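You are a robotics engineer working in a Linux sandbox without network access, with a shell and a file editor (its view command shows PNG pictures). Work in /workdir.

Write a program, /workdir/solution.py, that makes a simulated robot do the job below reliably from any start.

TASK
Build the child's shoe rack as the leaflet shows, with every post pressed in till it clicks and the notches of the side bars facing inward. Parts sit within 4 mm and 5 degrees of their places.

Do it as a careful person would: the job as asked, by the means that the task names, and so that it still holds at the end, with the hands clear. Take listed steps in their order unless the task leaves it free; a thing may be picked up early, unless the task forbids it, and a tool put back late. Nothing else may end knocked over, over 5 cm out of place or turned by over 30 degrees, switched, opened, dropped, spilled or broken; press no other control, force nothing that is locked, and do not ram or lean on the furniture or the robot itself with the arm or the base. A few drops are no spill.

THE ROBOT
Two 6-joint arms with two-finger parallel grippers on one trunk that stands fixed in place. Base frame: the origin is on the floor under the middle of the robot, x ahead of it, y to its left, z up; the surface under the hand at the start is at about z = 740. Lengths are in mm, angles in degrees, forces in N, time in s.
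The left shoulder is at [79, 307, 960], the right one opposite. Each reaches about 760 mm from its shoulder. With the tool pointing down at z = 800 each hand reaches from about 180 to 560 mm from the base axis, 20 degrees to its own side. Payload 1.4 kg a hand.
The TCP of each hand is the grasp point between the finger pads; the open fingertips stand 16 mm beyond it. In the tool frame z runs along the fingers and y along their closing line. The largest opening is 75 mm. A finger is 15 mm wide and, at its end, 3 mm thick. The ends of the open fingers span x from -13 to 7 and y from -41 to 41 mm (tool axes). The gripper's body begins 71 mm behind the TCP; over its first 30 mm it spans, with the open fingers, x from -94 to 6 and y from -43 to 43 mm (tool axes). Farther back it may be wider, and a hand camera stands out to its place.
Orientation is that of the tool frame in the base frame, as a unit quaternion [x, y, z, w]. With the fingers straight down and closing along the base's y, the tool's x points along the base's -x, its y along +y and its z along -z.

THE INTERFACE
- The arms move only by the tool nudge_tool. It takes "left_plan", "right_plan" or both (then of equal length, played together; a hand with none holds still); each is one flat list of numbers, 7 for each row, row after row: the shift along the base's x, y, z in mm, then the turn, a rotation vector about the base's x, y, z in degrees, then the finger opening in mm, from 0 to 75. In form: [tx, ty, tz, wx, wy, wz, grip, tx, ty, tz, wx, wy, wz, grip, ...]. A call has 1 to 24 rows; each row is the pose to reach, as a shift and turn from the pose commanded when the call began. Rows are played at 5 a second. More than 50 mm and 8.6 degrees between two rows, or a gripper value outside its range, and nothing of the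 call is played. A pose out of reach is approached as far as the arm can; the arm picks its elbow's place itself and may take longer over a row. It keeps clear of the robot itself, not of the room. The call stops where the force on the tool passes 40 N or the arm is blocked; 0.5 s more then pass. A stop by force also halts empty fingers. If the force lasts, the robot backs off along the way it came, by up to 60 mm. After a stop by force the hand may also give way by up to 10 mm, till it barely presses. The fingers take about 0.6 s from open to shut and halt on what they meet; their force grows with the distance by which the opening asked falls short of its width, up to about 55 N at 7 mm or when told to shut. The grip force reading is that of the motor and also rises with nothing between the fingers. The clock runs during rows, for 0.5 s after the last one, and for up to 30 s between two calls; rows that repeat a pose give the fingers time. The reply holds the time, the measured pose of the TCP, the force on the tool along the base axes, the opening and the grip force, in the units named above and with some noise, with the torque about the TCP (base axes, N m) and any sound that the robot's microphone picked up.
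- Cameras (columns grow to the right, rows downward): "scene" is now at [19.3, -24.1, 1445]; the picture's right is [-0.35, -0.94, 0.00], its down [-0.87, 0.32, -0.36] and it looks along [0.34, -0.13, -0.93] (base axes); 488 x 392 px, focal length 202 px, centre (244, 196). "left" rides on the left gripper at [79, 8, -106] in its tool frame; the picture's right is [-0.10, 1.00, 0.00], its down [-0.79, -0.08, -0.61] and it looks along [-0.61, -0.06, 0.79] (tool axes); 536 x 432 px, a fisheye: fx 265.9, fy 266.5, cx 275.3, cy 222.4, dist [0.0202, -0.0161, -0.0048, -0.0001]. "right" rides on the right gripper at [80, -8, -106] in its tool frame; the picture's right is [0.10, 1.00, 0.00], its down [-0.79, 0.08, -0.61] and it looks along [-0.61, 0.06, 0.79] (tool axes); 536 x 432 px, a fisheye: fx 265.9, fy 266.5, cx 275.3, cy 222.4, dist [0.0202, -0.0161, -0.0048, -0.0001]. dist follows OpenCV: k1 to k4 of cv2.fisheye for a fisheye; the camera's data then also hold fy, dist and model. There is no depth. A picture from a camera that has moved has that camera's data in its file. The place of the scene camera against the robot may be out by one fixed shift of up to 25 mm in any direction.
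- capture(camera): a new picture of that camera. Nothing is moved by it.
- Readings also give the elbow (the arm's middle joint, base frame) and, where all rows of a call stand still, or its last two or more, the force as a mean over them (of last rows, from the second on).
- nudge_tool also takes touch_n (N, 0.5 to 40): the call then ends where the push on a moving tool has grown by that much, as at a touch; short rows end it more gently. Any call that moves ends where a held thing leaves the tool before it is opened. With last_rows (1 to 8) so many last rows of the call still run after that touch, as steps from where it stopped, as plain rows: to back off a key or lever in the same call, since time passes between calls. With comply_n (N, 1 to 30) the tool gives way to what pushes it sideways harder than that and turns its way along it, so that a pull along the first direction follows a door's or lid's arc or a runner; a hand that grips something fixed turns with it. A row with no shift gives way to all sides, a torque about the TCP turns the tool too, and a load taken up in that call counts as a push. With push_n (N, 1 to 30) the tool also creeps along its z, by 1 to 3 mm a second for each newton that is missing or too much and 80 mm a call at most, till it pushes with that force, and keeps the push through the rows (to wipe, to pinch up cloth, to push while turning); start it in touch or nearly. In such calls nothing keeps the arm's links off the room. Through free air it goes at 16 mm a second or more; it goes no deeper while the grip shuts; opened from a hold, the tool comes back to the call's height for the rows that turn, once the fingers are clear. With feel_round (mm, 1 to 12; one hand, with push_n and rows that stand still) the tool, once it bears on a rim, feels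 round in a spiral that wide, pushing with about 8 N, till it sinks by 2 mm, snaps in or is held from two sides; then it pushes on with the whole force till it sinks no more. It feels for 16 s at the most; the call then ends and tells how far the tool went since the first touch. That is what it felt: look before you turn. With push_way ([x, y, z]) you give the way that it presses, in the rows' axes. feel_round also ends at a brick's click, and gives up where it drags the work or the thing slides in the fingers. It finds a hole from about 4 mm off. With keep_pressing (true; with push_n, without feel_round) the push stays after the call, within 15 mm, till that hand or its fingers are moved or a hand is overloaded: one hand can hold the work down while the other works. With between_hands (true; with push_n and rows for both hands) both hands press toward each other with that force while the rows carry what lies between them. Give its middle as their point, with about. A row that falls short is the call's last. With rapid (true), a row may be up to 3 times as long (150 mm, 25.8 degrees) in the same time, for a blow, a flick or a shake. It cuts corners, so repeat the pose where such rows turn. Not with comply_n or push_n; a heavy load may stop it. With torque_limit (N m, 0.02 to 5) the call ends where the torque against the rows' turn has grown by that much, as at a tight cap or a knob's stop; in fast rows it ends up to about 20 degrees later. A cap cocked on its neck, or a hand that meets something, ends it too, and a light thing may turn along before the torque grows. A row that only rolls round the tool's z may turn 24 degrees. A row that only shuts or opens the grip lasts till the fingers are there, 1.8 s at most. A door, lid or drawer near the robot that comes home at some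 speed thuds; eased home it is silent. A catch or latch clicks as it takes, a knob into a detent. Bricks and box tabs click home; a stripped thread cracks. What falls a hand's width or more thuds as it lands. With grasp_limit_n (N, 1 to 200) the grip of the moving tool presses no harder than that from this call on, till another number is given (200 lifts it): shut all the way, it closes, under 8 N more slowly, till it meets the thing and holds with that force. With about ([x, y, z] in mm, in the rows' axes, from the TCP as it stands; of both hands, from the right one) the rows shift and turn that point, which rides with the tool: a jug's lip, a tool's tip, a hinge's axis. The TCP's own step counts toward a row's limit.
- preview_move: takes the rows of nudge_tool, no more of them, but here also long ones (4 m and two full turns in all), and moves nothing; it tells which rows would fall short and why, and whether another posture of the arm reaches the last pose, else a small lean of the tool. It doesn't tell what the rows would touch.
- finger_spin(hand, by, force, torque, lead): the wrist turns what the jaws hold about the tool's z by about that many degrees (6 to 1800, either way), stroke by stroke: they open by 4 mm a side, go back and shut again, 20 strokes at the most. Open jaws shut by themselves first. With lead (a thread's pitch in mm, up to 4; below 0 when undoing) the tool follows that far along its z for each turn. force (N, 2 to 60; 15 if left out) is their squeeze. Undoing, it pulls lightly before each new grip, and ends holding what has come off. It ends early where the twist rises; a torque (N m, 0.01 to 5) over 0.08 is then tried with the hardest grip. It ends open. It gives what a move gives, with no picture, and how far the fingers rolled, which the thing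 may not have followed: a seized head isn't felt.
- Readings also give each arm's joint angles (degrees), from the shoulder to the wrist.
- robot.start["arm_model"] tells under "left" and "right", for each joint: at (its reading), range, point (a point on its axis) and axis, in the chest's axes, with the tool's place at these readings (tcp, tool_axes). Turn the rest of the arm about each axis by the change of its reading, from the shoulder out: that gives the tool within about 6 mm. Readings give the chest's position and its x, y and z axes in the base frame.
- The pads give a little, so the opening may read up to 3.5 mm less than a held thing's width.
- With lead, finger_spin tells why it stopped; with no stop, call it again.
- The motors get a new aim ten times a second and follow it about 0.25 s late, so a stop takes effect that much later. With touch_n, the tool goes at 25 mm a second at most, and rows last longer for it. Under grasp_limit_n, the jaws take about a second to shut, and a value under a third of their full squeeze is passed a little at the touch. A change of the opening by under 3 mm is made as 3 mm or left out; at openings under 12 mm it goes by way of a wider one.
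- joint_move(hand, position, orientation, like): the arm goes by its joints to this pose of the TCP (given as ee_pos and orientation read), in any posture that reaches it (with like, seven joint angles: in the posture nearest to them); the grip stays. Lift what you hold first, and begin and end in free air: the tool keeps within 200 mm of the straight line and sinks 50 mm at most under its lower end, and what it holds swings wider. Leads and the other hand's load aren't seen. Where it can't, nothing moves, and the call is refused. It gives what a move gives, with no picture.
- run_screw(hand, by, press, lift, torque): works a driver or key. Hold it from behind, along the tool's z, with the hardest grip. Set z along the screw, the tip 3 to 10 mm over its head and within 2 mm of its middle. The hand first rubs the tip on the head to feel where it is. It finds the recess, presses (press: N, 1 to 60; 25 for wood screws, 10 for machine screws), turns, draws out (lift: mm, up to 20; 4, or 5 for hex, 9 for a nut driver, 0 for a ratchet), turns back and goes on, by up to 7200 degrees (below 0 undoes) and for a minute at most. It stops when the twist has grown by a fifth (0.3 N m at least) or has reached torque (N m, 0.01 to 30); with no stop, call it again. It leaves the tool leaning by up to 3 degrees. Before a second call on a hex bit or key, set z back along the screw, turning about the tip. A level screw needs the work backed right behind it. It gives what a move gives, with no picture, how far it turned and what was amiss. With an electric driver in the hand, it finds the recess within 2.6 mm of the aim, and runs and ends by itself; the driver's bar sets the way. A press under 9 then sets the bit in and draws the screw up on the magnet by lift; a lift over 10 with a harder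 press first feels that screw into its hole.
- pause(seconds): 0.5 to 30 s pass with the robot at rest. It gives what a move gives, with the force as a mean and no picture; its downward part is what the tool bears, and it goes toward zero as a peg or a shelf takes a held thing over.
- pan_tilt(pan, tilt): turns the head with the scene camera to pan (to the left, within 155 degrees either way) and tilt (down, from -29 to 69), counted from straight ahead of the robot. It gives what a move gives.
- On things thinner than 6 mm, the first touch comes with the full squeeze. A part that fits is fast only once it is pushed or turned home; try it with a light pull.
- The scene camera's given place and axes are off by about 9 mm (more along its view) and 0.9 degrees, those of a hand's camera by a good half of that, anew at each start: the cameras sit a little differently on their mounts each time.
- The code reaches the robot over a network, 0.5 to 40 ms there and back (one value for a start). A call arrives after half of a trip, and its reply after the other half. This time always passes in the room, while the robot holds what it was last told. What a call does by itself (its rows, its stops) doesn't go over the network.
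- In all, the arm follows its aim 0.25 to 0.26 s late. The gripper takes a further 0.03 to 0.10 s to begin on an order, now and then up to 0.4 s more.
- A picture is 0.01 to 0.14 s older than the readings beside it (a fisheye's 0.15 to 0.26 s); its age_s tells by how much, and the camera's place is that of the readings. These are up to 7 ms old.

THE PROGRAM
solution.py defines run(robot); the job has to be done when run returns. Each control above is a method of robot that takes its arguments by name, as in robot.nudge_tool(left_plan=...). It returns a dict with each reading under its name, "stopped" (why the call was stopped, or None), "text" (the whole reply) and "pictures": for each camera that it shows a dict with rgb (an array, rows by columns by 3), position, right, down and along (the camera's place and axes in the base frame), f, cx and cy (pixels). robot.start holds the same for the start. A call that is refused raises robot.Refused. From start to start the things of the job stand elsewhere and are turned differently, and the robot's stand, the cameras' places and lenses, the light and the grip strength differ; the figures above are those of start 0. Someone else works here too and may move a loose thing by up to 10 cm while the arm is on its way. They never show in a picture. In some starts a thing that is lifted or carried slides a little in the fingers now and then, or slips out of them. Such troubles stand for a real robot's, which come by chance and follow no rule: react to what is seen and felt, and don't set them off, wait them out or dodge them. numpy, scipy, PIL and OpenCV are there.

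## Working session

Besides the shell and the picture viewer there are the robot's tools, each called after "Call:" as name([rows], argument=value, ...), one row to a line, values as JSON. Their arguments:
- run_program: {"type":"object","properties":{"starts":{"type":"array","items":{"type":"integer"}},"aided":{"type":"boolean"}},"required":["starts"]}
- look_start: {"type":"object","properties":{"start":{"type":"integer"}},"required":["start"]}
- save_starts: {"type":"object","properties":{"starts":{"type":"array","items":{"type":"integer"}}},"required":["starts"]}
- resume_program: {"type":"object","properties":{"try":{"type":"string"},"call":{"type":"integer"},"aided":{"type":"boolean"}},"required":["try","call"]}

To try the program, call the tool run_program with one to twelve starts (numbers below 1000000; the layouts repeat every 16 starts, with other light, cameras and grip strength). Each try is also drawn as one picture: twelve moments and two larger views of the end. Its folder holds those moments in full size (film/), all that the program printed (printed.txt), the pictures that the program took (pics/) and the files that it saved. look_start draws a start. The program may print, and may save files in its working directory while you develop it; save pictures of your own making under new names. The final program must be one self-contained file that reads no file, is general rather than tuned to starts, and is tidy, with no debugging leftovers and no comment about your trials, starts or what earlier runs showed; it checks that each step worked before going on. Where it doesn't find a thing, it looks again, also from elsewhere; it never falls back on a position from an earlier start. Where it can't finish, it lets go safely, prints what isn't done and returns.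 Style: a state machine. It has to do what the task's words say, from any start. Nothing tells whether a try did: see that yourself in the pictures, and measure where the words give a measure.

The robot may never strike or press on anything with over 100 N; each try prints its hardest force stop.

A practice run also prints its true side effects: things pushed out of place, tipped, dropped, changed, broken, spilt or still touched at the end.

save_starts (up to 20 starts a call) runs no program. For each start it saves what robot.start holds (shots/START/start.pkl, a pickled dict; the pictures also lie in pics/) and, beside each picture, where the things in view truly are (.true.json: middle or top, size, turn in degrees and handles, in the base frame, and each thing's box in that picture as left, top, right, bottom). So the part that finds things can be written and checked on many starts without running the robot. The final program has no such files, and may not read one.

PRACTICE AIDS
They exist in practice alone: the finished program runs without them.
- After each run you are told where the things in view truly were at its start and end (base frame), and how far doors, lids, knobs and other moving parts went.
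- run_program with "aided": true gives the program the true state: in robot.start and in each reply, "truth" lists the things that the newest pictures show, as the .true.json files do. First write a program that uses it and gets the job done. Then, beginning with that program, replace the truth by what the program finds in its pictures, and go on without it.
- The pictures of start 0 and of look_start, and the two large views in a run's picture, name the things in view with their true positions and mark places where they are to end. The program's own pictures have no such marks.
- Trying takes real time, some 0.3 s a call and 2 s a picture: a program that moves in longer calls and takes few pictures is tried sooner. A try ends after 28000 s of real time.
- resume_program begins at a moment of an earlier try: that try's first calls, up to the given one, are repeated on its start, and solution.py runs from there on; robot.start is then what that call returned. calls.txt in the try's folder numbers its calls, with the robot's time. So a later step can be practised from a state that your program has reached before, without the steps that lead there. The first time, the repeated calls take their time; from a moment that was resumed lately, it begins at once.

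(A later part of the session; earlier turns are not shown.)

Call:
run_program(starts=[19,30,26,28,18,24,16,21,17,20,39,25], aided=true)

```text
start 19: the program ran to its end; ended at 1302 s after 744 calls; force stops 0; side effects: none; picture: runs/028_start19/film.png
truly, at the start (base frame, mm): bottom shelf middle [451.0, -72.0, 753.0], turned -100.0 degrees; middle side bar middle [449.0, 381.0, 760.0], turned 29.0 degrees; middle side bar middle [415.0, 199.0, 760.0], turned 97.0 degrees; rack rail middle [475.0, -309.0, 758.0], turned 0.0 degrees; rack rail middle [475.0, -349.0, 758.0], turned 0.0 degrees; rack rail middle [475.0, -389.0, 758.0], turned 0.0 degrees; top side bar middle [677.0, 175.0, 759.0], turned -10.0 degrees; top side bar middle [414.0, 143.0, 759.0], turned 88.0 degrees; rack rail middle [475.0, -429.0, 758.0], turned 0.0 degrees; rack rail middle [475.0, -469.0, 758.0], turned 0.0 degrees; rack rail middle [475.0, -509.0, 758.0], turned 0.0 degrees; rack post middle [560.0, 310.0, 807.0], turned -92.0 degrees; rack post middle [558.0, 260.0, 807.0], turned -92.0 degrees; rack post middle [556.0, 210.0, 807.0], turned -92.0 degrees; rack post middle [554.0, 160.0, 807.0], turned -92.0 degrees; rack post middle [609.0, 308.0, 807.0], turned -92.0 degrees
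truly, at the end (base frame, mm): bottom shelf middle [451.0, -72.0, 753.0], turned -100.0 degrees; middle side bar middle [423.0, -225.0, 868.0], turned 80.0 degrees; middle side bar middle [479.0, 80.0, 868.0], turned -101.0 degrees; rack rail middle [489.0, -82.0, 996.0], turned 80.0 degrees; rack rail middle [490.0, -81.0, 874.0], turned 80.0 degrees; rack rail middle [411.0, -68.0, 996.0], turned 79.0 degrees; top side bar middle [479.0, 81.0, 989.0], turned -100.0 degrees; top side bar middle [423.0, -227.0, 989.0], turned 80.0 degrees; rack rail middle [450.0, -71.0, 996.0], turned 80.0 degrees; rack rail middle [451.0, -74.0, 874.0], turned 79.0 degrees; rack rail middle [411.0, -66.0, 874.0], turned 79.0 degrees; rack post middle [408.0, 93.0, 807.0], turned -145.0 degrees; rack post middle [352.0, -212.0, 807.0], turned -130.0 degrees; rack post middle [494.0, -238.0, 807.0], turned -40.0 degrees; rack post middle [550.0, 68.0, 929.0], turned -102.0 degrees; rack post middle [494.0, -239.0, 929.0], turned 49.0 degrees
right middle bar, fit: stopped in row 6 (right hand): the held thing left the tool; the commanded pose is now the measured one
right middle bar, recover: the middle bar has slipped out of the fingers
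left middle bar, pick: the middle bar has been moved
left middle bar, pick: the middle bar has been moved
The rack is built.
calls 744 real 2176 {'preview_move': 144, 'preview_move n': 105, 'nudge_tool': 1324, 'nudge_tool n': 410, 'capture': 242, 'capture n': 121, 'pause': 144, 'pause n': 108}

start 30: the program ran to its end; ended at 1190 s after 725 calls; force stops 0; side effects: none; picture: runs/028_start30/film.png
truly, at the start (base frame, mm): bottom shelf middle [438.0, 10.0, 753.0], turned -91.0 degrees; middle side bar middle [616.0, 365.0, 760.0], turned -178.0 degrees; middle side bar middle [353.0, 330.0, 760.0], turned 83.0 degrees; rack rail middle [417.0, -222.0, 758.0], turned 0.0 degrees; rack rail middle [417.0, -262.0, 758.0], turned 0.0 degrees; rack rail middle [418.0, -302.0, 758.0], turned 0.0 degrees; top side bar middle [363.0, 391.0, 759.0], turned -96.0 degrees; top side bar middle [370.0, 215.0, 759.0], turned 86.0 degrees; rack rail middle [418.0, -342.0, 758.0], turned 0.0 degrees; rack rail middle [418.0, -382.0, 758.0], turned 0.0 degrees; rack rail middle [418.0, -422.0, 758.0], turned 0.0 degrees; rack post middle [496.0, 401.0, 807.0], turned -84.0 degrees; rack post middle [501.0, 351.0, 807.0], turned -84.0 degrees; rack post middle [506.0, 301.0, 807.0], turned -84.0 degrees; rack post middle [511.0, 251.0, 807.0], turned -84.0 degrees; rack post middle [546.0, 406.0, 807.0], turned -84.0 degrees
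truly, at the end (base frame, mm): bottom shelf middle [438.0, 10.0, 753.0], turned -91.0 degrees; middle side bar middle [441.0, 165.0, 868.0], turned -91.0 degrees; middle side bar middle [434.0, -145.0, 868.0], turned 89.0 degrees; rack rail middle [437.0, 11.0, 996.0], turned 89.0 degrees; rack rail middle [398.0, 10.0, 874.0], turned 89.0 degrees; rack rail middle [398.0, 11.0, 996.0], turned 89.0 degrees; top side bar middle [441.0, 166.0, 989.0], turned -92.0 degrees; top side bar middle [434.0, -146.0, 989.0], turned 89.0 degrees; rack rail middle [477.0, 9.0, 996.0], turned 89.0 degrees; rack rail middle [437.0, 9.0, 874.0], turned 89.0 degrees; rack rail middle [478.0, 9.0, 874.0], turned 89.0 degrees; rack post middle [513.0, 164.0, 929.0], turned -92.0 degrees; rack post middle [506.0, -147.0, 929.0], turned 74.0 degrees; rack post middle [369.0, 167.0, 929.0], turned -76.0 degrees; rack post middle [362.0, -144.0, 929.0], turned -61.0 degrees; rack post middle [513.0, 163.0, 807.0], turned -150.0 degrees
lower far left post, fit: the post doesn't go in
lower far right post: stopped in row 8 (left hand): the arm was blocked; the commanded pose is now the measured one
lower near right post, fit: the post and its seat are not seen well enough
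right top bar, pick: the top bar is not where it was
The rack is built.
calls 725 real 2090 {'preview_move': 136, 'preview_move n': 108, 'nudge_tool': 1238, 'nudge_tool n': 373, 'capture': 254, 'capture n': 129, 'pause': 152, 'pause n': 115}

start 26: the program ran to its end; ended at 1046 s after 633 calls; force stops 0; side effects: none; picture: runs/028_start26/film.png
truly, at the start (base frame, mm): bottom shelf middle [390.0, -49.0, 753.0], turned -93.0 degrees; middle side bar middle [278.0, 316.0, 760.0], turned 83.0 degrees; middle side bar middle [245.0, 111.0, 760.0], turned -7.0 degrees; rack rail middle [371.0, -322.0, 758.0], turned 0.0 degrees; rack rail middle [371.0, -362.0, 758.0], turned 0.0 degrees; rack rail middle [371.0, -402.0, 758.0], turned 0.0 degrees; top side bar middle [296.0, 254.0, 759.0], turned -88.0 degrees; top side bar middle [530.0, -5.0, 759.0], turned 174.0 degrees; rack rail middle [371.0, -442.0, 758.0], turned 0.0 degrees; rack rail middle [370.0, -482.0, 758.0], turned 0.0 degrees; rack rail middle [370.0, -522.0, 758.0], turned 0.0 degrees; rack post middle [471.0, 333.0, 807.0], turned -95.0 degrees; rack post middle [467.0, 283.0, 807.0], turned -95.0 degrees; rack post middle [463.0, 233.0, 807.0], turned -95.0 degrees; rack post middle [459.0, 183.0, 807.0], turned -95.0 degrees; rack post middle [521.0, 329.0, 807.0], turned -95.0 degrees
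truly, at the end (base frame, mm): bottom shelf middle [390.0, -49.0, 753.0], turned -93.0 degrees; middle side bar middle [383.0, -205.0, 868.0], turned 88.0 degrees; middle side bar middle [397.0, 105.0, 868.0], turned -92.0 degrees; rack rail middle [430.0, -51.0, 874.0], turned 87.0 degrees; rack rail middle [390.0, -50.0, 874.0], turned 87.0 degrees; rack rail middle [350.0, -48.0, 996.0], turned 87.0 degrees; top side bar middle [397.0, 106.0, 989.0], turned -92.0 degrees; top side bar middle [384.0, -206.0, 989.0], turned 88.0 degrees; rack rail middle [390.0, -48.0, 996.0], turned 87.0 degrees; rack rail middle [350.0, -49.0, 874.0], turned 87.0 degrees; rack rail middle [430.0, -50.0, 996.0], turned 88.0 degrees; rack post middle [311.0, -201.0, 807.0], turned -137.0 degrees; rack post middle [325.0, 109.0, 807.0], turned -137.0 degrees; rack post middle [455.0, -207.0, 807.0], turned -62.0 degrees; rack post middle [325.0, 109.0, 929.0], turned -123.0 degrees; rack post middle [455.0, -208.0, 929.0], turned 87.0 degrees
lower near right post: a move fell short
upper near right post: stopped in row 7 (left hand): the arm was blocked; the commanded pose is now the measured one
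right top bar, pick: the top bar has been moved
The rack is built.
calls 633 real 1831 {'preview_move': 118, 'preview_move n': 95, 'nudge_tool': 1109, 'nudge_tool n': 337, 'capture': 221, 'capture n': 107, 'pause': 133, 'pause n': 94}

start 28: the program ran to its end; ended at 1121 s after 718 calls; force stops 0; side effects: none; picture: runs/028_start28/film.png
truly, at the start (base frame, mm): bottom shelf middle [351.0, 36.0, 753.0], turned 96.0 degrees; middle side bar middle [273.0, 462.0, 760.0], turned 21.0 degrees; middle side bar middle [236.0, 295.0, 760.0], turned 91.0 degrees; rack rail middle [316.0, -216.0, 758.0], turned 0.0 degrees; rack rail middle [316.0, -256.0, 758.0], turned 0.0 degrees; rack rail middle [316.0, -296.0, 758.0], turned 0.0 degrees; top side bar middle [257.0, 347.0, 759.0], turned -87.0 degrees; top side bar middle [270.0, 242.0, 759.0], turned 90.0 degrees; rack rail middle [316.0, -336.0, 758.0], turned 0.0 degrees; rack rail middle [315.0, -376.0, 758.0], turned 0.0 degrees; rack rail middle [315.0, -416.0, 758.0], turned 0.0 degrees; rack post middle [401.0, 416.0, 807.0], turned -90.0 degrees; rack post middle [402.0, 366.0, 807.0], turned -90.0 degrees; rack post middle [402.0, 316.0, 807.0], turned -90.0 degrees; rack post middle [402.0, 266.0, 807.0], turned -90.0 degrees; rack post middle [451.0, 416.0, 807.0], turned -90.0 degrees
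truly, at the end (base frame, mm): bottom shelf middle [351.0, 36.0, 753.0], turned 96.0 degrees; middle side bar middle [334.0, 190.0, 868.0], turned -84.0 degrees; middle side bar middle [368.0, -118.0, 868.0], turned 96.0 degrees; rack rail middle [391.0, 38.0, 996.0], turned 96.0 degrees; rack rail middle [312.0, 30.0, 874.0], turned 96.0 degrees; rack rail middle [311.0, 29.0, 996.0], turned 96.0 degrees; top side bar middle [368.0, -119.0, 989.0], turned 96.0 degrees; top side bar middle [334.0, 191.0, 989.0], turned -84.0 degrees; rack rail middle [351.0, 34.0, 996.0], turned 96.0 degrees; rack rail middle [351.0, 35.0, 874.0], turned 96.0 degrees; rack rail middle [391.0, 39.0, 874.0], turned 96.0 degrees; rack post middle [297.0, -126.0, 807.0], turned 142.0 degrees; rack post middle [263.0, 182.0, 807.0], turned -83.0 degrees; rack post middle [440.0, -110.0, 807.0], turned -128.0 degrees; rack post middle [297.0, -127.0, 929.0], turned -174.0 degrees; rack post middle [263.0, 182.0, 929.0], turned -113.0 degrees
lower near right post: a move fell short
lower near right post, secure: the post hasn't clicked
lower near right post: a move fell short
lower near right post, secure: the post hasn't clicked
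upper far right post: stopped in row 6 (left hand): the arm was blocked; the commanded pose is now the measured one
The rack is built.
calls 718 real 1971 {'preview_move': 110, 'preview_move n': 119, 'nudge_tool': 1225, 'nudge_tool n': 372, 'capture': 242, 'capture n': 121, 'pause': 142, 'pause n': 106}

start 18: the program ran to its end; ended at 1104 s after 676 calls; force stops 0; side effects: none; picture: runs/028_start18/film.png
truly, at the start (base frame, mm): bottom shelf middle [369.0, 33.0, 753.0], turned -86.0 degrees; middle side bar middle [289.0, 489.0, 760.0], turned 66.0 degrees; middle side bar middle [244.0, 280.0, 760.0], turned 72.0 degrees; rack rail middle [324.0, -202.0, 758.0], turned -2.0 degrees; rack rail middle [323.0, -242.0, 758.0], turned -2.0 degrees; rack rail middle [322.0, -282.0, 758.0], turned -2.0 degrees; top side bar middle [242.0, 395.0, 759.0], turned -85.0 degrees; top side bar middle [214.0, 43.0, 759.0], turned -1.0 degrees; rack rail middle [321.0, -322.0, 758.0], turned -2.0 degrees; rack rail middle [319.0, -362.0, 758.0], turned -2.0 degrees; rack rail middle [318.0, -402.0, 758.0], turned -2.0 degrees; rack post middle [440.0, 428.0, 807.0], turned -98.0 degrees; rack post middle [434.0, 379.0, 807.0], turned -98.0 degrees; rack post middle [427.0, 329.0, 807.0], turned -98.0 degrees; rack post middle [420.0, 279.0, 807.0], turned -98.0 degrees; rack post middle [490.0, 421.0, 807.0], turned -98.0 degrees
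truly, at the end (base frame, mm): bottom shelf middle [369.0, 33.0, 753.0], turned -86.0 degrees; middle side bar middle [359.0, 187.0, 868.0], turned -86.0 degrees; middle side bar middle [379.0, -122.0, 868.0], turned 94.0 degrees; rack rail middle [369.0, 31.0, 996.0], turned 94.0 degrees; rack rail middle [369.0, 31.0, 874.0], turned 94.0 degrees; rack rail middle [329.0, 28.0, 996.0], turned 94.0 degrees; top side bar middle [378.0, -123.0, 989.0], turned 94.0 degrees; top side bar middle [359.0, 188.0, 989.0], turned -87.0 degrees; rack rail middle [409.0, 35.0, 996.0], turned 94.0 degrees; rack rail middle [408.0, 35.0, 874.0], turned 94.0 degrees; rack rail middle [329.0, 29.0, 874.0], turned 94.0 degrees; rack post middle [307.0, -127.0, 807.0], turned -161.0 degrees; rack post middle [287.0, 183.0, 807.0], turned -101.0 degrees; rack post middle [451.0, -117.0, 807.0], turned -161.0 degrees; rack post middle [431.0, 192.0, 807.0], turned -146.0 degrees; rack post middle [307.0, -127.0, 929.0], turned -87.0 degrees
lower near right post: a move fell short
lower near right post, secure: the post hasn't clicked
lower near right post, fit: the post and its seat are not seen well enough
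upper far right post: stopped in row 8 (left hand): the arm was blocked; the commanded pose is now the measured one
The rack is built.
calls 676 real 1965 {'preview_move': 136, 'preview_move n': 111, 'nudge_tool': 1189, 'nudge_tool n': 357, 'capture': 234, 'capture n': 111, 'pause': 124, 'pause n': 97}

start 24: the program ran to its end; ended at 1107 s after 641 calls; force stops 0; side effects: none; picture: runs/028_start24/film.png
truly, at the start (base frame, mm): bottom shelf middle [409.0, 1.0, 753.0], turned -94.0 degrees; middle side bar middle [347.0, 482.0, 760.0], turned -41.0 degrees; middle side bar middle [367.0, 289.0, 760.0], turned -91.0 degrees; rack rail middle [424.0, -224.0, 758.0], turned -1.0 degrees; rack rail middle [424.0, -263.0, 758.0], turned -1.0 degrees; rack rail middle [423.0, -303.0, 758.0], turned -1.0 degrees; top side bar middle [364.0, 351.0, 759.0], turned -95.0 degrees; top side bar middle [589.0, 109.0, 759.0], turned -146.0 degrees; rack rail middle [422.0, -343.0, 758.0], turned -1.0 degrees; rack rail middle [422.0, -383.0, 758.0], turned -1.0 degrees; rack rail middle [421.0, -423.0, 758.0], turned -1.0 degrees; rack post middle [555.0, 410.0, 807.0], turned -103.0 degrees; rack post middle [544.0, 361.0, 807.0], turned -103.0 degrees; rack post middle [533.0, 312.0, 807.0], turned -103.0 degrees; rack post middle [522.0, 263.0, 807.0], turned -103.0 degrees; rack post middle [603.0, 399.0, 807.0], turned -103.0 degrees
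truly, at the end (base frame, mm): bottom shelf middle [410.0, -1.0, 753.0], turned -94.0 degrees; middle side bar middle [420.0, 154.0, 868.0], turned -94.0 degrees; middle side bar middle [399.0, -155.0, 868.0], turned 86.0 degrees; rack rail middle [409.0, -1.0, 996.0], turned 86.0 degrees; rack rail middle [370.0, 1.0, 874.0], turned 86.0 degrees; rack rail middle [370.0, 0.0, 996.0], turned 86.0 degrees; top side bar middle [420.0, 155.0, 989.0], turned -94.0 degrees; top side bar middle [399.0, -156.0, 989.0], turned 86.0 degrees; rack rail middle [449.0, -3.0, 996.0], turned 86.0 degrees; rack rail middle [410.0, -2.0, 874.0], turned 86.0 degrees; rack rail middle [450.0, -5.0, 874.0], turned 86.0 degrees; rack post middle [327.0, -150.0, 807.0], turned -124.0 degrees; rack post middle [348.0, 159.0, 807.0], turned -124.0 degrees; rack post middle [471.0, -160.0, 807.0], turned -169.0 degrees; rack post middle [492.0, 149.0, 807.0], turned -77.0 degrees; rack post middle [327.0, -151.0, 929.0], turned -109.0 degrees
lower far right post: stopped in row 6 (left hand): the arm was blocked; the commanded pose is now the measured one
lower near right post: a move fell short
The rack is built.
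calls 641 real 1913 {'preview_move': 137, 'preview_move n': 96, 'nudge_tool': 1142, 'nudge_tool n': 342, 'capture': 227, 'capture n': 108, 'pause': 128, 'pause n': 95}

start 16: the program ran to its end; ended at 1025 s after 629 calls; force stops 0; side effects: none; picture: runs/028_start16/film.png
truly, at the start (base frame, mm): bottom shelf middle [357.0, -115.0, 753.0], turned -89.0 degrees; middle side bar middle [251.0, 298.0, 760.0], turned -92.0 degrees; middle side bar middle [241.0, 139.0, 760.0], turned 96.0 degrees; rack rail middle [325.0, -359.0, 758.0], turned 0.0 degrees; rack rail middle [325.0, -399.0, 758.0], turned 0.0 degrees; rack rail middle [325.0, -439.0, 758.0], turned 0.0 degrees; top side bar middle [241.0, 203.0, 759.0], turned -85.0 degrees; top side bar middle [287.0, 86.0, 759.0], turned 88.0 degrees; rack rail middle [325.0, -479.0, 758.0], turned 0.0 degrees; rack rail middle [325.0, -519.0, 758.0], turned 0.0 degrees; rack rail middle [325.0, -559.0, 758.0], turned 0.0 degrees; rack post middle [415.0, 274.0, 807.0], turned -87.0 degrees; rack post middle [417.0, 224.0, 807.0], turned -87.0 degrees; rack post middle [420.0, 174.0, 807.0], turned -87.0 degrees; rack post middle [422.0, 124.0, 807.0], turned -87.0 degrees; rack post middle [465.0, 276.0, 807.0], turned -87.0 degrees
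truly, at the end (base frame, mm): bottom shelf middle [357.0, -116.0, 753.0], turned -89.0 degrees; middle side bar middle [355.0, 39.0, 868.0], turned -89.0 degrees; middle side bar middle [359.0, -271.0, 868.0], turned 91.0 degrees; rack rail middle [357.0, -117.0, 874.0], turned 91.0 degrees; rack rail middle [397.0, -116.0, 874.0], turned 91.0 degrees; rack rail middle [317.0, -117.0, 996.0], turned 91.0 degrees; top side bar middle [359.0, -271.0, 989.0], turned 91.0 degrees; top side bar middle [354.0, 40.0, 989.0], turned -89.0 degrees; rack rail middle [357.0, -115.0, 996.0], turned 91.0 degrees; rack rail middle [317.0, -117.0, 874.0], turned 91.0 degrees; rack rail middle [397.0, -116.0, 996.0], turned 91.0 degrees; rack post middle [426.0, 41.0, 807.0], turned -164.0 degrees; rack post middle [282.0, 38.0, 807.0], turned -104.0 degrees; rack post middle [288.0, -272.0, 807.0], turned -29.0 degrees; rack post middle [432.0, -269.0, 807.0], turned -89.0 degrees; rack post middle [427.0, 41.0, 929.0], turned -149.0 degrees
lower near right post, fit: the post and its seat are not seen well enough
right middle bar, fit: the robot would not follow the way
The rack is built.
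calls 629 real 1765 {'preview_move': 113, 'preview_move n': 108, 'nudge_tool': 1083, 'nudge_tool n': 328, 'capture': 214, 'capture n': 103, 'pause': 127, 'pause n': 90}

start 21: the program ran to its end; ended at 1184 s after 746 calls; force stops 0; side effects: none; picture: runs/028_start21/film.png
truly, at the start (base frame, mm): bottom shelf middle [317.0, -78.0, 753.0], turned -106.0 degrees; middle side bar middle [240.0, 380.0, 760.0], turned 159.0 degrees; middle side bar middle [246.0, 206.0, 760.0], turned 90.0 degrees; rack rail middle [325.0, -309.0, 758.0], turned 0.0 degrees; rack rail middle [325.0, -349.0, 758.0], turned 0.0 degrees; rack rail middle [325.0, -389.0, 758.0], turned 0.0 degrees; top side bar middle [271.0, 262.0, 759.0], turned -94.0 degrees; top side bar middle [261.0, 150.0, 759.0], turned -85.0 degrees; rack rail middle [325.0, -429.0, 758.0], turned 0.0 degrees; rack rail middle [325.0, -469.0, 758.0], turned 0.0 degrees; rack rail middle [325.0, -509.0, 758.0], turned 0.0 degrees; rack post middle [458.0, 329.0, 807.0], turned -104.0 degrees; rack post middle [445.0, 280.0, 807.0], turned -104.0 degrees; rack post middle [433.0, 232.0, 807.0], turned -104.0 degrees; rack post middle [421.0, 183.0, 807.0], turned -104.0 degrees; rack post middle [506.0, 317.0, 807.0], turned -104.0 degrees
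truly, at the end (base frame, mm): bottom shelf middle [321.0, -79.0, 753.0], turned -105.0 degrees; middle side bar middle [282.0, -229.0, 868.0], turned 75.0 degrees; middle side bar middle [361.0, 71.0, 868.0], turned -105.0 degrees; rack rail middle [359.0, -91.0, 996.0], turned 75.0 degrees; rack rail middle [360.0, -90.0, 874.0], turned 75.0 degrees; rack rail middle [282.0, -72.0, 996.0], turned 75.0 degrees; top side bar middle [281.0, -230.0, 989.0], turned 75.0 degrees; top side bar middle [361.0, 72.0, 989.0], turned -105.0 degrees; rack rail middle [320.0, -81.0, 996.0], turned 75.0 degrees; rack rail middle [321.0, -80.0, 874.0], turned 75.0 degrees; rack rail middle [282.0, -70.0, 874.0], turned 75.0 degrees; rack post middle [213.0, -211.0, 807.0], turned -179.0 degrees; rack post middle [430.0, 53.0, 929.0], turned -106.0 degrees; rack post middle [291.0, 89.0, 807.0], turned -150.0 degrees; rack post middle [212.0, -212.0, 929.0], turned 165.0 degrees; rack post middle [291.0, 89.0, 929.0], turned 149.0 degrees
lower far right post: a move fell short
lower far right post, secure: the post hasn't clicked
lower far right post: a move fell short
lower far right post, secure: the post hasn't clicked
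lower far right post: a move fell short
lower near right post, fit: the post or the shelf has moved
The rack is built.
calls 746 real 2041 {'preview_move': 143, 'preview_move n': 129, 'nudge_tool': 1198, 'nudge_tool n': 380, 'capture': 257, 'capture n': 126, 'pause': 149, 'pause n': 111}

start 17: the program ran to its end; ended at 971 s after 608 calls; force stops 0; side effects: none; picture: runs/028_start17/film.png
truly, at the start (base frame, mm): bottom shelf middle [392.0, 93.0, 753.0], turned -88.0 degrees; middle side bar middle [281.0, 538.0, 760.0], turned 18.0 degrees; middle side bar middle [299.0, 392.0, 760.0], turned 92.0 degrees; rack rail middle [371.0, -144.0, 758.0], turned -1.0 degrees; rack rail middle [370.0, -184.0, 758.0], turned -1.0 degrees; rack rail middle [370.0, -224.0, 758.0], turned -1.0 degrees; top side bar middle [379.0, 509.0, 759.0], turned 178.0 degrees; top side bar middle [320.0, 292.0, 759.0], turned 90.0 degrees; rack rail middle [369.0, -264.0, 758.0], turned -1.0 degrees; rack rail middle [368.0, -304.0, 758.0], turned -1.0 degrees; rack rail middle [368.0, -344.0, 758.0], turned -1.0 degrees; rack post middle [486.0, 472.0, 807.0], turned -102.0 degrees; rack post middle [475.0, 423.0, 807.0], turned -102.0 degrees; rack post middle [465.0, 374.0, 807.0], turned -102.0 degrees; rack post middle [454.0, 325.0, 807.0], turned -102.0 degrees; rack post middle [535.0, 462.0, 807.0], turned -102.0 degrees
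truly, at the end (base frame, mm): bottom shelf middle [392.0, 93.0, 753.0], turned -88.0 degrees; middle side bar middle [387.0, 248.0, 868.0], turned -88.0 degrees; middle side bar middle [397.0, -62.0, 868.0], turned 92.0 degrees; rack rail middle [352.0, 90.0, 874.0], turned 92.0 degrees; rack rail middle [432.0, 94.0, 996.0], turned 92.0 degrees; rack rail middle [352.0, 89.0, 996.0], turned 92.0 degrees; top side bar middle [397.0, -63.0, 989.0], turned 92.0 degrees; top side bar middle [387.0, 248.0, 989.0], turned -88.0 degrees; rack rail middle [391.0, 93.0, 996.0], turned 92.0 degrees; rack rail middle [392.0, 92.0, 874.0], turned 92.0 degrees; rack rail middle [432.0, 93.0, 874.0], turned 92.0 degrees; rack post middle [469.0, -60.0, 929.0], turned 121.0 degrees; rack post middle [315.0, 246.0, 807.0], turned -103.0 degrees; rack post middle [469.0, -60.0, 807.0], turned -115.0 degrees; rack post middle [459.0, 250.0, 807.0], turned -88.0 degrees; rack post middle [325.0, -65.0, 929.0], turned -133.0 degrees
The rack is built.
calls 608 real 1731 {'preview_move': 99, 'preview_move n': 95, 'nudge_tool': 1076, 'nudge_tool n': 320, 'capture': 211, 'capture n': 103, 'pause': 118, 'pause n': 90}

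start 20: the program ran to its end; ended at 1035 s after 638 calls; force stops 0; side effects: none; picture: runs/028_start20/film.png
truly, at the start (base frame, mm): bottom shelf middle [447.0, -34.0, 753.0], turned -98.0 degrees; middle side bar middle [379.0, 434.0, 760.0], turned 153.0 degrees; middle side bar middle [388.0, 208.0, 760.0], turned 83.0 degrees; rack rail middle [475.0, -259.0, 758.0], turned 0.0 degrees; rack rail middle [475.0, -299.0, 758.0], turned 0.0 degrees; rack rail middle [475.0, -339.0, 758.0], turned 0.0 degrees; top side bar middle [421.0, 300.0, 759.0], turned -93.0 degrees; top side bar middle [590.0, 407.0, 759.0], turned -93.0 degrees; rack rail middle [475.0, -379.0, 758.0], turned 0.0 degrees; rack rail middle [475.0, -419.0, 758.0], turned 0.0 degrees; rack rail middle [475.0, -459.0, 758.0], turned 0.0 degrees; rack post middle [566.0, 336.0, 807.0], turned -90.0 degrees; rack post middle [566.0, 286.0, 807.0], turned -90.0 degrees; rack post middle [566.0, 236.0, 807.0], turned -90.0 degrees; rack post middle [566.0, 186.0, 807.0], turned -90.0 degrees; rack post middle [616.0, 336.0, 807.0], turned -90.0 degrees
truly, at the end (base frame, mm): bottom shelf middle [448.0, -34.0, 753.0], turned -98.0 degrees; middle side bar middle [426.0, -188.0, 868.0], turned 82.0 degrees; middle side bar middle [469.0, 119.0, 868.0], turned -98.0 degrees; rack rail middle [486.0, -41.0, 996.0], turned 82.0 degrees; rack rail middle [487.0, -40.0, 874.0], turned 82.0 degrees; rack rail middle [408.0, -31.0, 996.0], turned 82.0 degrees; top side bar middle [425.0, -189.0, 989.0], turned 82.0 degrees; top side bar middle [470.0, 120.0, 989.0], turned -98.0 degrees; rack rail middle [447.0, -35.0, 996.0], turned 82.0 degrees; rack rail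 middle [448.0, -35.0, 874.0], turned 82.0 degrees; rack rail middle [408.0, -29.0, 874.0], turned 82.0 degrees; rack post middle [398.0, 130.0, 807.0], turned -82.0 degrees; rack post middle [354.0, -177.0, 807.0], turned -173.0 degrees; rack post middle [497.0, -198.0, 807.0], turned -37.0 degrees; rack post middle [541.0, 109.0, 929.0], turned -113.0 degrees; rack post middle [497.0, -198.0, 929.0], turned 112.0 degrees
The rack is built.
calls 638 real 1789 {'preview_move': 103, 'preview_move n': 91, 'nudge_tool': 1129, 'nudge_tool n': 346, 'capture': 216, 'capture n': 107, 'pause': 118, 'pause n': 94}

start 39: the program ran to its end; ended at 1194 s after 742 calls; force stops 0; side effects: none; picture: runs/028_start39/film.png
truly, at the start (base frame, mm): bottom shelf middle [424.0, -10.0, 753.0], turned -86.0 degrees; middle side bar middle [275.0, 436.0, 760.0], turned -180.0 degrees; middle side bar middle [320.0, 252.0, 760.0], turned 90.0 degrees; rack rail middle [272.0, -37.0, 746.0], turned -89.0 degrees; rack rail middle [375.0, -299.0, 758.0], turned 0.0 degrees; rack rail middle [375.0, -339.0, 758.0], turned 0.0 degrees; top side bar middle [301.0, 304.0, 759.0], turned -86.0 degrees; top side bar middle [332.0, 209.0, 759.0], turned 91.0 degrees; rack rail middle [375.0, -379.0, 758.0], turned 0.0 degrees; rack rail middle [375.0, -419.0, 758.0], turned 0.0 degrees; rack rail middle [375.0, -459.0, 758.0], turned 0.0 degrees; rack post middle [483.0, 396.0, 807.0], turned -95.0 degrees; rack post middle [478.0, 346.0, 807.0], turned -95.0 degrees; rack post middle [473.0, 297.0, 807.0], turned -95.0 degrees; rack post middle [468.0, 247.0, 807.0], turned -95.0 degrees; rack post middle [532.0, 391.0, 807.0], turned -95.0 degrees
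truly, at the end (base frame, mm): bottom shelf middle [424.0, -10.0, 753.0], turned -86.0 degrees; middle side bar middle [414.0, 145.0, 868.0], turned -87.0 degrees; middle side bar middle [434.0, -165.0, 868.0], turned 94.0 degrees; rack rail middle [422.0, -39.0, 830.0], turned -101.0 degrees; rack rail middle [464.0, -9.0, 874.0], turned 94.0 degrees; rack rail middle [424.0, -12.0, 996.0], turned 93.0 degrees; top side bar middle [415.0, 145.0, 989.0], turned -87.0 degrees; top side bar middle [434.0, -166.0, 989.0], turned 94.0 degrees; rack rail middle [464.0, -8.0, 996.0], turned 94.0 degrees; rack rail middle [425.0, -11.0, 874.0], turned 94.0 degrees; rack rail middle [384.0, -14.0, 874.0], turned 94.0 degrees; rack post middle [362.0, -169.0, 807.0], turned -146.0 degrees; rack post middle [343.0, 140.0, 807.0], turned -131.0 degrees; rack post middle [506.0, -160.0, 807.0], turned 80.0 degrees; rack post middle [486.0, 149.0, 807.0], turned -71.0 degrees; rack post middle [362.0, -170.0, 929.0], turned 169.0 degrees
upper near rail, check_rails: the rail doesn't lie in its notches
upper near rail, pick: the rail is not where it was
upper near rail, pick: the fingers missed the rail
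upper near rail, choose: no hand can bring a rail there
upper near rail, choose: no hand can bring a rail there
upper near rail, choose: no hand can bring a rail there
upper near rail, choose: no hand can bring a rail there
upper near rail, choose: no hand can bring a rail there
upper near rail, choose: no hand can bring a rail there
upper near rail, choose: no hand can bring a rail there
upper near rail, choose: no hand can bring a rail there
Not done: upper near rail
calls 742 real 2101 {'preview_move': 123, 'preview_move n': 117, 'nudge_tool': 1302, 'nudge_tool n': 388, 'capture': 255, 'capture n': 126, 'pause': 148, 'pause n': 111}

start 25: the program ran to its end; ended at 1241 s after 754 calls; force stops 0; side effects: none; picture: runs/028_start25/film.png
truly, at the start (base frame, mm): bottom shelf middle [429.0, -1.0, 753.0], turned -74.0 degrees; middle side bar middle [442.0, 485.0, 760.0], turned -170.0 degrees; middle side bar middle [345.0, 290.0, 760.0], turned 93.0 degrees; rack rail middle [413.0, -225.0, 758.0], turned 0.0 degrees; rack rail middle [413.0, -265.0, 758.0], turned 0.0 degrees; rack rail middle [413.0, -305.0, 758.0], turned 0.0 degrees; top side bar middle [380.0, 359.0, 759.0], turned -86.0 degrees; top side bar middle [344.0, 240.0, 759.0], turned 90.0 degrees; rack rail middle [413.0, -345.0, 758.0], turned 0.0 degrees; rack rail middle [413.0, -385.0, 758.0], turned 0.0 degrees; rack rail middle [412.0, -425.0, 758.0], turned 0.0 degrees; rack post middle [536.0, 411.0, 807.0], turned -96.0 degrees; rack post middle [530.0, 361.0, 807.0], turned -96.0 degrees; rack post middle [525.0, 312.0, 807.0], turned -96.0 degrees; rack post middle [520.0, 262.0, 807.0], turned -96.0 degrees; rack post middle [585.0, 406.0, 807.0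], turned -96.0 degrees
truly, at the end (base frame, mm): bottom shelf middle [429.0, -1.0, 753.0], turned -74.0 degrees; middle side bar middle [386.0, 148.0, 868.0], turned -74.0 degrees; middle side bar middle [470.0, -151.0, 868.0], turned 106.0 degrees; rack rail middle [467.0, 7.0, 996.0], turned 106.0 degrees; rack rail middle [428.0, -3.0, 874.0], turned 106.0 degrees; rack rail middle [429.0, -4.0, 996.0], turned 106.0 degrees; top side bar middle [386.0, 149.0, 989.0], turned -74.0 degrees; top side bar middle [471.0, -152.0, 989.0], turned 106.0 degrees; rack rail middle [389.0, -10.0, 996.0], turned 106.0 degrees; rack rail middle [467.0, 9.0, 874.0], turned 106.0 degrees; rack rail middle [390.0, -13.0, 874.0], turned 106.0 degrees; rack post middle [401.0, -170.0, 807.0], turned -164.0 degrees; rack post middle [317.0, 128.0, 807.0], turned -135.0 degrees; rack post middle [540.0, -131.0, 807.0], turned 166.0 degrees; rack post middle [401.0, -171.0, 929.0], turned -119.0 degrees; rack post middle [317.0, 129.0, 929.0], turned -104.0 degrees
lower far right post, fit: the post or the shelf has moved
lower far right post, fit: the post and its seat are not seen well enough
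upper far left post, pick: the top bar is not where it was
upper far right post, fit: the post or the shelf has moved
upper near right post: stopped in row 9 (left hand): the arm was blocked; the commanded pose is now the measured one
upper middle rail, pick: stopped in row 7 (right hand): the held thing left the tool; the commanded pose is now the measured one
upper middle rail, recover: the rail has slipped out of the fingers
The rack is built.
calls 754 real 2149 {'preview_move': 150, 'preview_move n': 128, 'nudge_tool': 1310, 'nudge_tool n': 385, 'capture': 250, 'capture n': 127, 'pause': 145, 'pause n': 114}
```

```bash
cd /workdir && grep -h -B3 -A2 "out of reach" runs/028_*/trace.txt | grep -E "out of reach|press|fit:" | cut -c1-420 | head -40; grep -h -B3 PREVIEW runs/028_*/trace.txt | cut -c1-400
```

```text
      #211 t=333 right 5 rows [221.2 142.  824.6] F [ -1.7   0.1 -13.1] w 17.6 right hand out of reach, approached as far as the arm can: row 3 (row 3: joint 4 at its end (1 is at the shoulder); short by 11.0 mm and 0.0 degrees)
     press 16
      #181 t=302 left 6 rows [ 297.8 -131.5  844.5] F [ 1.  -1.7 13.5] w 14.8 left hand out of reach, approached as far as the arm can: row 3 (row 3: the arm would meet the robot's body; short by 18.0 mm and 4.0 degrees)
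     press 16
      #141 t=231 right 6 rows [ 337.9 -237.3  853.7] F [ 0.8 -0.4 10.2] w 14.6 right hand out of reach, approached as far as the arm can: row 3 (row 3: the arm would meet the robot's body; short by 21.0 mm and 4.0 degrees)
     press 16
      #168 t=268 right 6 rows [ 348.2 -239.2  853.2] F [ 1.8  0.8 13.7] w 14.6 right hand out of reach, approached as far as the arm can: row 3 (row 3: the arm would meet the robot's body; short by 6.0 mm and 1.0 degrees)
     press 16
      #188 t=295 right 6 rows [ 347.2 -237.8  853.5] F [ 1.   0.7 12.4] w 14.6 right hand out of reach, approached as far as the arm can: row 3 (row 3: the arm would meet the robot's body; short by 9.0 mm and 2.0 degrees)
     press 16
      #204 t=392 left 6 rows [ 318.9 -150.4  847.1] F [-0.8 -2.1 14.8] w 14.8 left hand out of reach, approached as far as the arm can: row 4 (row 4: the arm would meet the robot's body; short by 19.0 mm and 4.0 degrees) | heard: snap | stops so far: 1
     press 16
      #156 t=251 left 6 rows [ 301.1 -203.6  846.4] F [ 1.4 -2.2 14.2] w 14.6 left hand out of reach, approached as far as the arm can: row 3 (row 3: the arm would meet the robot's body; short by 15.0 mm and 3.0 degrees) | heard: snap
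     press 16
      #162 t=242 left 6 rows [ 295.4 -121.4  844.6] F [ 0.  -3.5 13.5] w 14.7 left hand out of reach, approached as far as the arm can: row 2 (row 2: the arm would meet the robot's body; short by 15.0 mm and 3.0 degrees)
     press 16
      #198 t=295 left 6 rows [ 296.4 -123.1  844.7] F [-0.2  0.5 11.9] w 14.7 left hand out of reach, approached as far as the arm can: row 2 (row 2: the arm would meet the robot's body; short by 5.0 mm and 1.0 degrees)
      #209 t=331 right 4 rows [220.9 143.4 819.8] F [ -1.5  -1.1 -14.6] w 17.6 
#209 carry: right middle bar 
#209 fit: right middle bar ('right', 3.8, array([ 339.6, -267.8,  878.7]), array([-0.2, -0. , -1. ]))
      PREVIEW right hand would fall short: row 5, 6, 7, 8, 9, 10, 11, 12, 13, 14, 15, 16, 17, 18, 19, 20, 21, 22, 23, 24 (row 5: joint 4 at its end (1 is at the shoulder); short by 13.0 mm and 1.0 degrees; no clear posture reaches the last pose from here; it does with the tool turned by [11.0, -10.0, -1.0] degrees about the base axes)
```

```bash
cd /workdir && awk '/pick: upper near rail/{p=1} p' runs/028_start39/trace.txt | cut -c1-200 | head -90
```

```text
#653 pick: upper near rail ('right', 9.2, array([281.9, -49.3, 757.3]), array([ 0.,  0., -1.]))
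      #655 t=1067 right 17 rows [278.4 -50.2 813.8] F [0.2 0.3 3.4] w 29.8 
    look #656 right 0.3s known 21 sh0:76/180 ra20:103/75 | shelf [ 4.4 -2.2 -0.5]; rail [ 3.3 34.5  0.8]
      #658 t=1071 right 8 rows [277.8 -51.  759. ] F [2.  0.3 1.9] w 29.8 
      #659 t=1072 right 2 rows [278.  -51.2 758.6] F [0.9 0.2 5.2] w 10.8 
      #660 t=1074 right 6 rows [280.4 -49.4 817. ] F [ 0.5 -0.7 -3.2] w 10.8 
#660 carry: upper near rail 
#660 lay: upper near rail ('right', 3.4, array([ 387.3,  -61.5, 1004.6]), array([ 0.5,  0. , -0.9]))
      #662 t=1080 right 24 rows [ 383.6  -56.4 1059.7] F [4.5 3.3 1.6] w 10.8 
      #663 t=1080 right 1 rows [ 383.9  -56.3 1059.8] F [3.1 4.1 1.7] w 10.8 
    look #664 right 0.4s known 21 sh0:97/259 mi12:97/33 to13:96/26 po5:71/56 po8:61/17 | shelf [ 4.3 -3.9 -0.5]; rail [ 5.3 30.2 -0.4]
       misfit [ -0.2  -8.8 -46.   -1.5  -8.3 -63.7] unsure 40.63
      #666 t=1084 right 8 rows [ 383.3  -58.4 1044.1] F [2.2 4.4 1.6] w 10.8 
       hovered [  0.   -0.1 -27.4  -0.7  -0.1 -28.2]
      #667 t=1086 right 7 rows [ 384.5  -61.1 1022.8] F [3.4 3.7 3.4] w 10.8 
      #668 t=1088 right 5 rows [ 387.5  -72.1 1021.5] F [2.4 4.4 3.2] w 10.8 
      #669 t=1089 right 5 rows [ 388.7  -72.2 1012.8] F [ 1.3 -0.4  2.8] w 10.8 
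       height 6.7
      #670 t=1091 right 5 rows [ 387.1  -67.8 1013.8] F [-0.9 -3.7 -1.9] w 10.8 
#670 secure: upper near rail 
      #671 t=1092 right 2 rows [ 385.   -65.2 1011.8] F [-1.2 -3.5 -0.6] w 29.8 
      #672 t=1094 right 6 rows [ 358.9  -68.6 1059.9] F [ 0.9 -1.3 -2.5] w 29.8 
#672 choose: upper near rail 
#672 check_rails: upper far rail 
      #674 t=1099 right 23 rows [ 294.2 -467.2 1022.2] F [ 3.8 -1.7  1.9] w 29.8 
      #676 t=1103 left 17 rows [ 265.8  122.5 1178.4] F [ 1.7 -0.3  3. ] w 74.6 
    look #677 left 0.4s known 21 to14:91/88 to13:96/106 mi11:75/104 ra2:91/46 po10:65/62 po8:104/27 po7:111/26 po4:78/31 | shelf [ 3.   1.6 -0.5]; rail [-35.8   1.1  -0.3]
       vote [  0.  -40.5 256. ] 0.07 0.08
       vote [  0.   0. 256.] 0.08 0.08
       vote [  0.   40.5 256. ] -0.16 -0.16
      #680 t=1109 right 16 rows [ 374.7  -64.7 1102.5] F [-3.2 -3.3 -3.4] w 74.9 
    look #681 right 0.5s known 21 sh0:59/111 to13:83/115 to14:84/117 mi12:90/73 mi11:74/54 po1:85/27 ra2:93/14 po8:74/34 po9:91/57 po7:98/36 po10:58/14 po4:46/17 po3:41/30 po5:54/14 | shelf [ 3.2 -0.7
       vote [  0.  -40.5 256. ] 0.03 0.01
       vote [  0.   0. 256.] 0.08 0.03
       vote [  0.   40.5 256. ] -0.07 0.03
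      #684 t=1113 left 6 rows [ 289.9   30.7 1124.2] F [ 1.  -0.6  1.5] w 74.6 
    look #685 left 0.3s known 21 to14:97/66 to13:99/102 mi11:88/113 ra2:94/71 po10:71/62 po8:110/35 po7:109/19 po4:87/31 | shelf [ 3.1 -0.2 -0.5]; rail [-35.8  -0.8  -0.3]
       vote [  0.  -40.5 256. ] 0.08 0.07
       vote [  0.   0. 256.] 0.08 0.08
       vote [  0.   40.5 256. ] -0.01 -0.16
      #688 t=1118 left 17 rows [ 295.5  471.8 1021.8] F [-2.8 -2.7 -3.3] w 74.6 
      #690 t=1121 right 8 rows [ 188.5  -74.2 1155.3] F [-0.1  0.2  3. ] w 74.9 
    look #691 right 0.3s known 21 to13:94/90 sh0:91/45 to14:99/103 mi12:82/111 mi11:58/24 po1:97/64 po9:95/62 po8:67/14 po5:64/58 po7:112/34 po3:31/23 | shelf [ 3.1 -0.6 -0.6]; rail [-35.6  -1.2  -0.3
       vote [  0.  -40.5 256. ] -0.08 0.08
       vote [  0.   0. 256.] -0.07 0.07
       vote [  0.   40.5 256. ] -0.16 -0.16
      #694 t=1126 left 16 rows [ 384.8   73.  1118.4] F [-3.9  3.1 -4.5] w 74.6 
    look #695 left 0.6s known 21 sh0:82/177 to14:83/88 to13:99/119 mi11:92/104 mi12:78/23 ra2:91/78 po1:100/33 po10:65/60 po8:93/30 po6:86/56 po4:25/24 | shelf [ 3.3 -0.5 -0.6]; rail [-35.5  -1.   -0.
       vote [  0.  -40.5 256. ] 0.08 0.08
       vote [  0.   0. 256.] 0.08 0.08
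       vote [  0.   40.5 256. ] 0.02 -0.16
      #698 t=1131 right 8 rows [ 230.3    3.2 1191. ] F [-1.7 -3.6 -5.4] w 74.9 
    look #699 right 0.3s known 21 to14:98/105 mi12:94/109 sh0:97/29 po1:100/58 po9:81/59 po7:97/23 po3:56/22 po5:79/29 | shelf [ 3.3 -0.5 -0.6]; rail [-35.5  -1.1  -0.3]
       vote [  0.  -40.5 256. ] 0.04 -0.03
       vote [  0.   0. 256.] 0.02 -0.01
       vote [  0.   40.5 256. ] -0.16 -0.16
    look #701 left 0.5s known 21 sh0:76/175 to14:84/87 to13:97/114 mi11:92/96 mi12:71/17 ra2:91/78 po1:100/33 ra20:49/78 po10:63/60 po8:92/30 po6:87/56 po4:40/32 | shelf [ 3.3 -0.6 -0.6]; rail [-35.4 
    look #702 right 0.3s known 21 to14:95/108 mi12:93/114 sh0:93/28 po1:100/58 po9:81/59 po7:96/21 po3:55/21 ra20:7/45 po5:84/29 | shelf [ 3.3 -0.6 -0.6]; rail [-35.4  -1.1  11.7]
  TROUBLE the rail doesn't lie in its notches
#702 recover: upper near rail 
#702 choose: upper near rail 
#702 pick: upper near rail ('right', 6.0, array([ 387.8,  -18.6, 1011.9]), array([ 0.2,  0.4, -0.9]))
      #704 t=1137 left 16 rows [ 296.3  475.2 1023.8] F [4.4 3.2 3. ] w 74.6 
      #706 t=1141 right 16 rows [ 373.   -24.8 1070.4] F [4.5 4.6 3.7] w 29.8 
    look #707 right 0.2s known 21 sh0:96/89 mi12:98/92 to14:84/67 po1:100/47 po7:65/40 po5:74/56 ra20:38/63 | shelf [ 3.3 -0.5 -0.6]; rail [-35.4  -1.   11.7]
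      #710 t=1145 right 10 rows [ 362.8  -26.1 1099.8] F [5.1 4.9 4.6] w 29.8 
    look #711 right 0.3s known 20 sh0:92/91 mi12:95/95 to14:76/78 po1:100/47 po7:63/38 po5:75/54 po9:92/32 ra20:31/60 | shelf [ 3.3 -0.4 -0.6]
  TROUBLE the rail is not where it was
#712 recover: upper near rail 
#712 choose: upper near rail 
#712 search: upper near rail 
      #714 t=1150 right 16 rows [288.1 -19.9 915.8] F [3.1 3.  0.3] w 74.9 
    look #715 right 1.3s known 20 sh0:86/163 mi11:84/80 mi12:91/43 ra2:95/58 po1:94/53 po6:93/60 po5:76/60 po10:96/60 po9:102/22 po4:68/36 | shelf [ 3.4 -0.5 -0.6]
#716 choose: upper near rail 
#716 search: upper near rail 
      #718 t=1158 right 21 rows [ 292.6 -464.3 1020.8] F [-3.7  2.5 -3. ] w 74.9 
      #720 t=1162 left 17 rows [ 191.4  103.4 1005.8] F [ 2.3 -0.6  3.3] w 74.6 
    look #721 left 0.6s known 21 sh0:86/179 to14:97/112 mi12:66/82 mi11:70/104 to13:93/71 ra2:79/150 po1:96/47 po9:107/62 po5:107/58 po7:118/57 po3:90/36 po10:89/64 po6:79/62 po8:110/64 po4:67/27 | sh
#722 choose: upper near rail 
#722 pick: upper near rail ('right', 8.2, array([ 374.6, -343.9,  764. ]), array([-0. , -0.3, -1. ]))
      #724 t=1168 right 13 rows [ 371.2 -328.7  819. ] F [-0.2  1.6  1.4] w 30.5 
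    look #725 right 0.3s known 21 sh0:80/56 ra2:86/86 po6:48/29 ra20:46/68 | shelf [ 3.4 -0.4 -0.7]; rail [ -43.9 -305.   -71.8]
      #727 t=1172 right 9 rows [ 371.4 -318.6  853.8] F [-0.1  0.3  1.7] w 30.5 
    look #728 right 0.3s known 21 sh0:78/78 ra2:84/104 po6:56/57 ra20:43/81 | shelf [ 3.4 -0.4 -0.7]; rail [ -44.  -304.7  -71.8]
      #731 t=1176 right 9 rows [ 370.3 -342.   763.2] F [0.  1.1 2.5] w 30.5 
      #732 t=1177 right 2 rows [ 369.7 -342.5  761.6] F [0.3 0.4 2.1] w 0.0 
      #733 t=1178 right 2 rows [ 369.  -342.1  761. ] F [ 2.  -0.1  1.7] w 30.0 
      #734 t=1180 right 6 rows [ 372.9 -328.3  815.8] F [-0.7 -1.  -2.7] w 30.0 
  TROUBLE the fingers missed the rail
#734 recover: upper near rail 
```

```bash
cd /workdir && cat dev/t86.py; python dev/t86.py 28.39 20 | cut -c1-170 | awk 'NR<16 || NR%5==0' | head -50
```

```text
from common import *
np.set_printoptions(precision=1)
f=folder(sys.argv[1]); last=None; idx=int(sys.argv[2])
for a in sorted(glob.glob(f+'/snaps/look*.pkl'),key=number):
    n=number(a); job=load_obj(a); b=job.belief; r=b.things[idx]
    s=(r.pose is not None and tuple((r.pose[:3,3]/10).round()),r.base and r.base.kind.name,r.misses)
    if s!=last and not r.hand: print('before',n,r.pose is not None and (r.pose[:3,3],r.pose[:3,2]),s[1:],'seen',r.seen)
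    last=s
before 8 False (None, 0) seen 0
before 36 (array([449.6, 439. , 746. ]), array([ 1., -0., -0.])) (None, 0) seen 1
before 83 (array([449.6, 441. , 746. ]), array([ 1., -0.,  0.])) (None, 1) seen 3
before 89 (array([449.6, 441.1, 746. ]), array([ 1., -0.,  0.])) (None, 2) seen 3
before 95 False (None, 0) seen 3
before 237 (array([ 558. , -508.1,  746. ]), array([-0.6,  0.8, -0. ])) (None, 0) seen 4
before 243 (array([ 558.1, -508. ,  746. ]), array([-0.6,  0.8, -0. ])) (None, 1) seen 4
before 245 (array([ 558.3, -507.9,  746. ]), array([-0.6,  0.8, -0. ])) (None, 0) seen 5
before 248 (array([ 558.3, -507.9,  746. ]), array([-0.6,  0.8, -0. ])) (None, 1) seen 5
before 359 (array([ 558.2, -507.9,  746.1]), array([-0.6,  0.8, -0. ])) (None, 0) seen 6
before 458 (array([ 558.9, -507.4,  746.2]), array([-0.6,  0.8, -0. ])) (None, 1) seen 8
before 471 (array([ 558.9, -507.4,  746.2]), array([-0.6,  0.8, -0. ])) (None, 2) seen 8
before 482 (array([281.7,  -2.5, 746. ]), array([ 0.,  1., -0.])) (None, 0) seen 9
before 677 (array([389.5, -16.4, 995.8]), array([-0.1,  1. ,  0. ])) ('shelf', 0) seen 17
before 681 (array([388.2, -10.9, 995.7]), array([-0.1,  1. ,  0. ])) ('shelf', 0) seen 17
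before 725 (array([ 378.2, -345.4,  758.2]), array([ 1.,  0., -0.])) ('rail holder', 0) seen 17
```

```bash
cd /workdir && grep -E "look #.* ra20" runs/028_start39/trace.txt | sed -E 's/(look #[0-9]+ [a-z]+).*(ra20:[0-9]+\/[0-9]+).*/\1 \2/' | tr '\n' ';' | cut -c1-1500; cat > dev/t119.py <<'E'
from common import *
from t62 import replay
ims=[]
for a in sys.argv[1:]:
    run,ns=a.split(':')
    for n in map(int,ns.split(',')):
        job,v,F=replay(run,n); im=overlay(job.sight,v,fits=F,s=1.5); cv2.putText(im,f'{run}:{n}{v.name[0]}',(5,15),0,.5,(0,255,255),1); ims.append(im)
mont(ims,'/workdir/v/a.png',2,1)
E
ls runs/028_start39/snaps | grep -E "look(0[0-4]|4[6-9]|23)" | tr '\n' ' '
```

```text
    look #24 right ra20:5/90;    look #32 left ra20:76/96;    look #36 left ra20:55/74;    look #43 left ra20:53/77;    look #54 left ra20:48/68;    look #68 left ra20:1/13;    look #80 right ra20:21/54;    look #85 right ra20:24/47;    look #89 right ra20:24/54;    look #233 right ra20:80/71;    look #237 left 0.5s known 21 mi11:79/138 ra2:80/55 sh0:100/27 ra19:93/62 po6:99/84 po4:70/84 ra15:86/49 ra20:-1/58 | shelf [ 2.8 -3.  -0.3]; middle bar [ 3.2 -1.9 -0.9];    look #243 right ra20:90/68;    look #245 left 0.4s known 21 mi11:91/140 ra2:82/56 sh0:97/38 ra19:81/49 po6:98/84 po4:64/84 ra15:65/49 ra20:-1/39 | shelf [ 3.  -2.3 -0.3]; middle bar [ 3.1 -1.8 -0.7];    look #355 left ra20:57/25;    look #359 right ra20:69/37;    look #363 left ra20:69/72;    look #454 left 0.4s known 21 mi11:96/142 sh0:82/45 ra2:85/106 po8:97/71 po6:105/38 po4:74/21 ra18:81/30 ra17:82/28 ra20:-3/55 | shelf [ 3.4 -2.3 -0.5]; post [ -2.2   0.2 166.3];    look #460 left 1.2s known 21 mi11:91/135 sh0:84/43 ra2:80/106 po8:104/66 po6:105/37 po4:75/22 ra18:84/30 ra17:67/28 ra20:-4/57 | shelf [ 3.3 -2.2 -0.5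]; post [  4.   -2.4 144.2];    look #478 left ra20:111/89;    look #486 left ra20:109/91;    look #512 right ra20:95/89;    look #518 right ra20:95/89;    look #521 right ra20:92/89;    look #526 right ra20:93/89;    look #620 right ra20:85/58;    look #644 right ra20:93/99;    look #656 right ra20:103/75;    look #701 left ra20:49/78;    look #702 right ra20:7/45;    look #707 right ra20:38/63;    l
look008.pkl look012.pkl look016.pkl look020.pkl look024.pkl look028.pkl look032.pkl look036.pkl look043.pkl look047.pkl look233.pkl look237.pkl look460.pkl look471.pkl look478.pkl look482.pkl look486.pkl look488.pkl look498.pkl 
```

```bash
cd /workdir && python dev/t119.py 28.39:16,32,233,478,486,656
```

```text
(no output)
```

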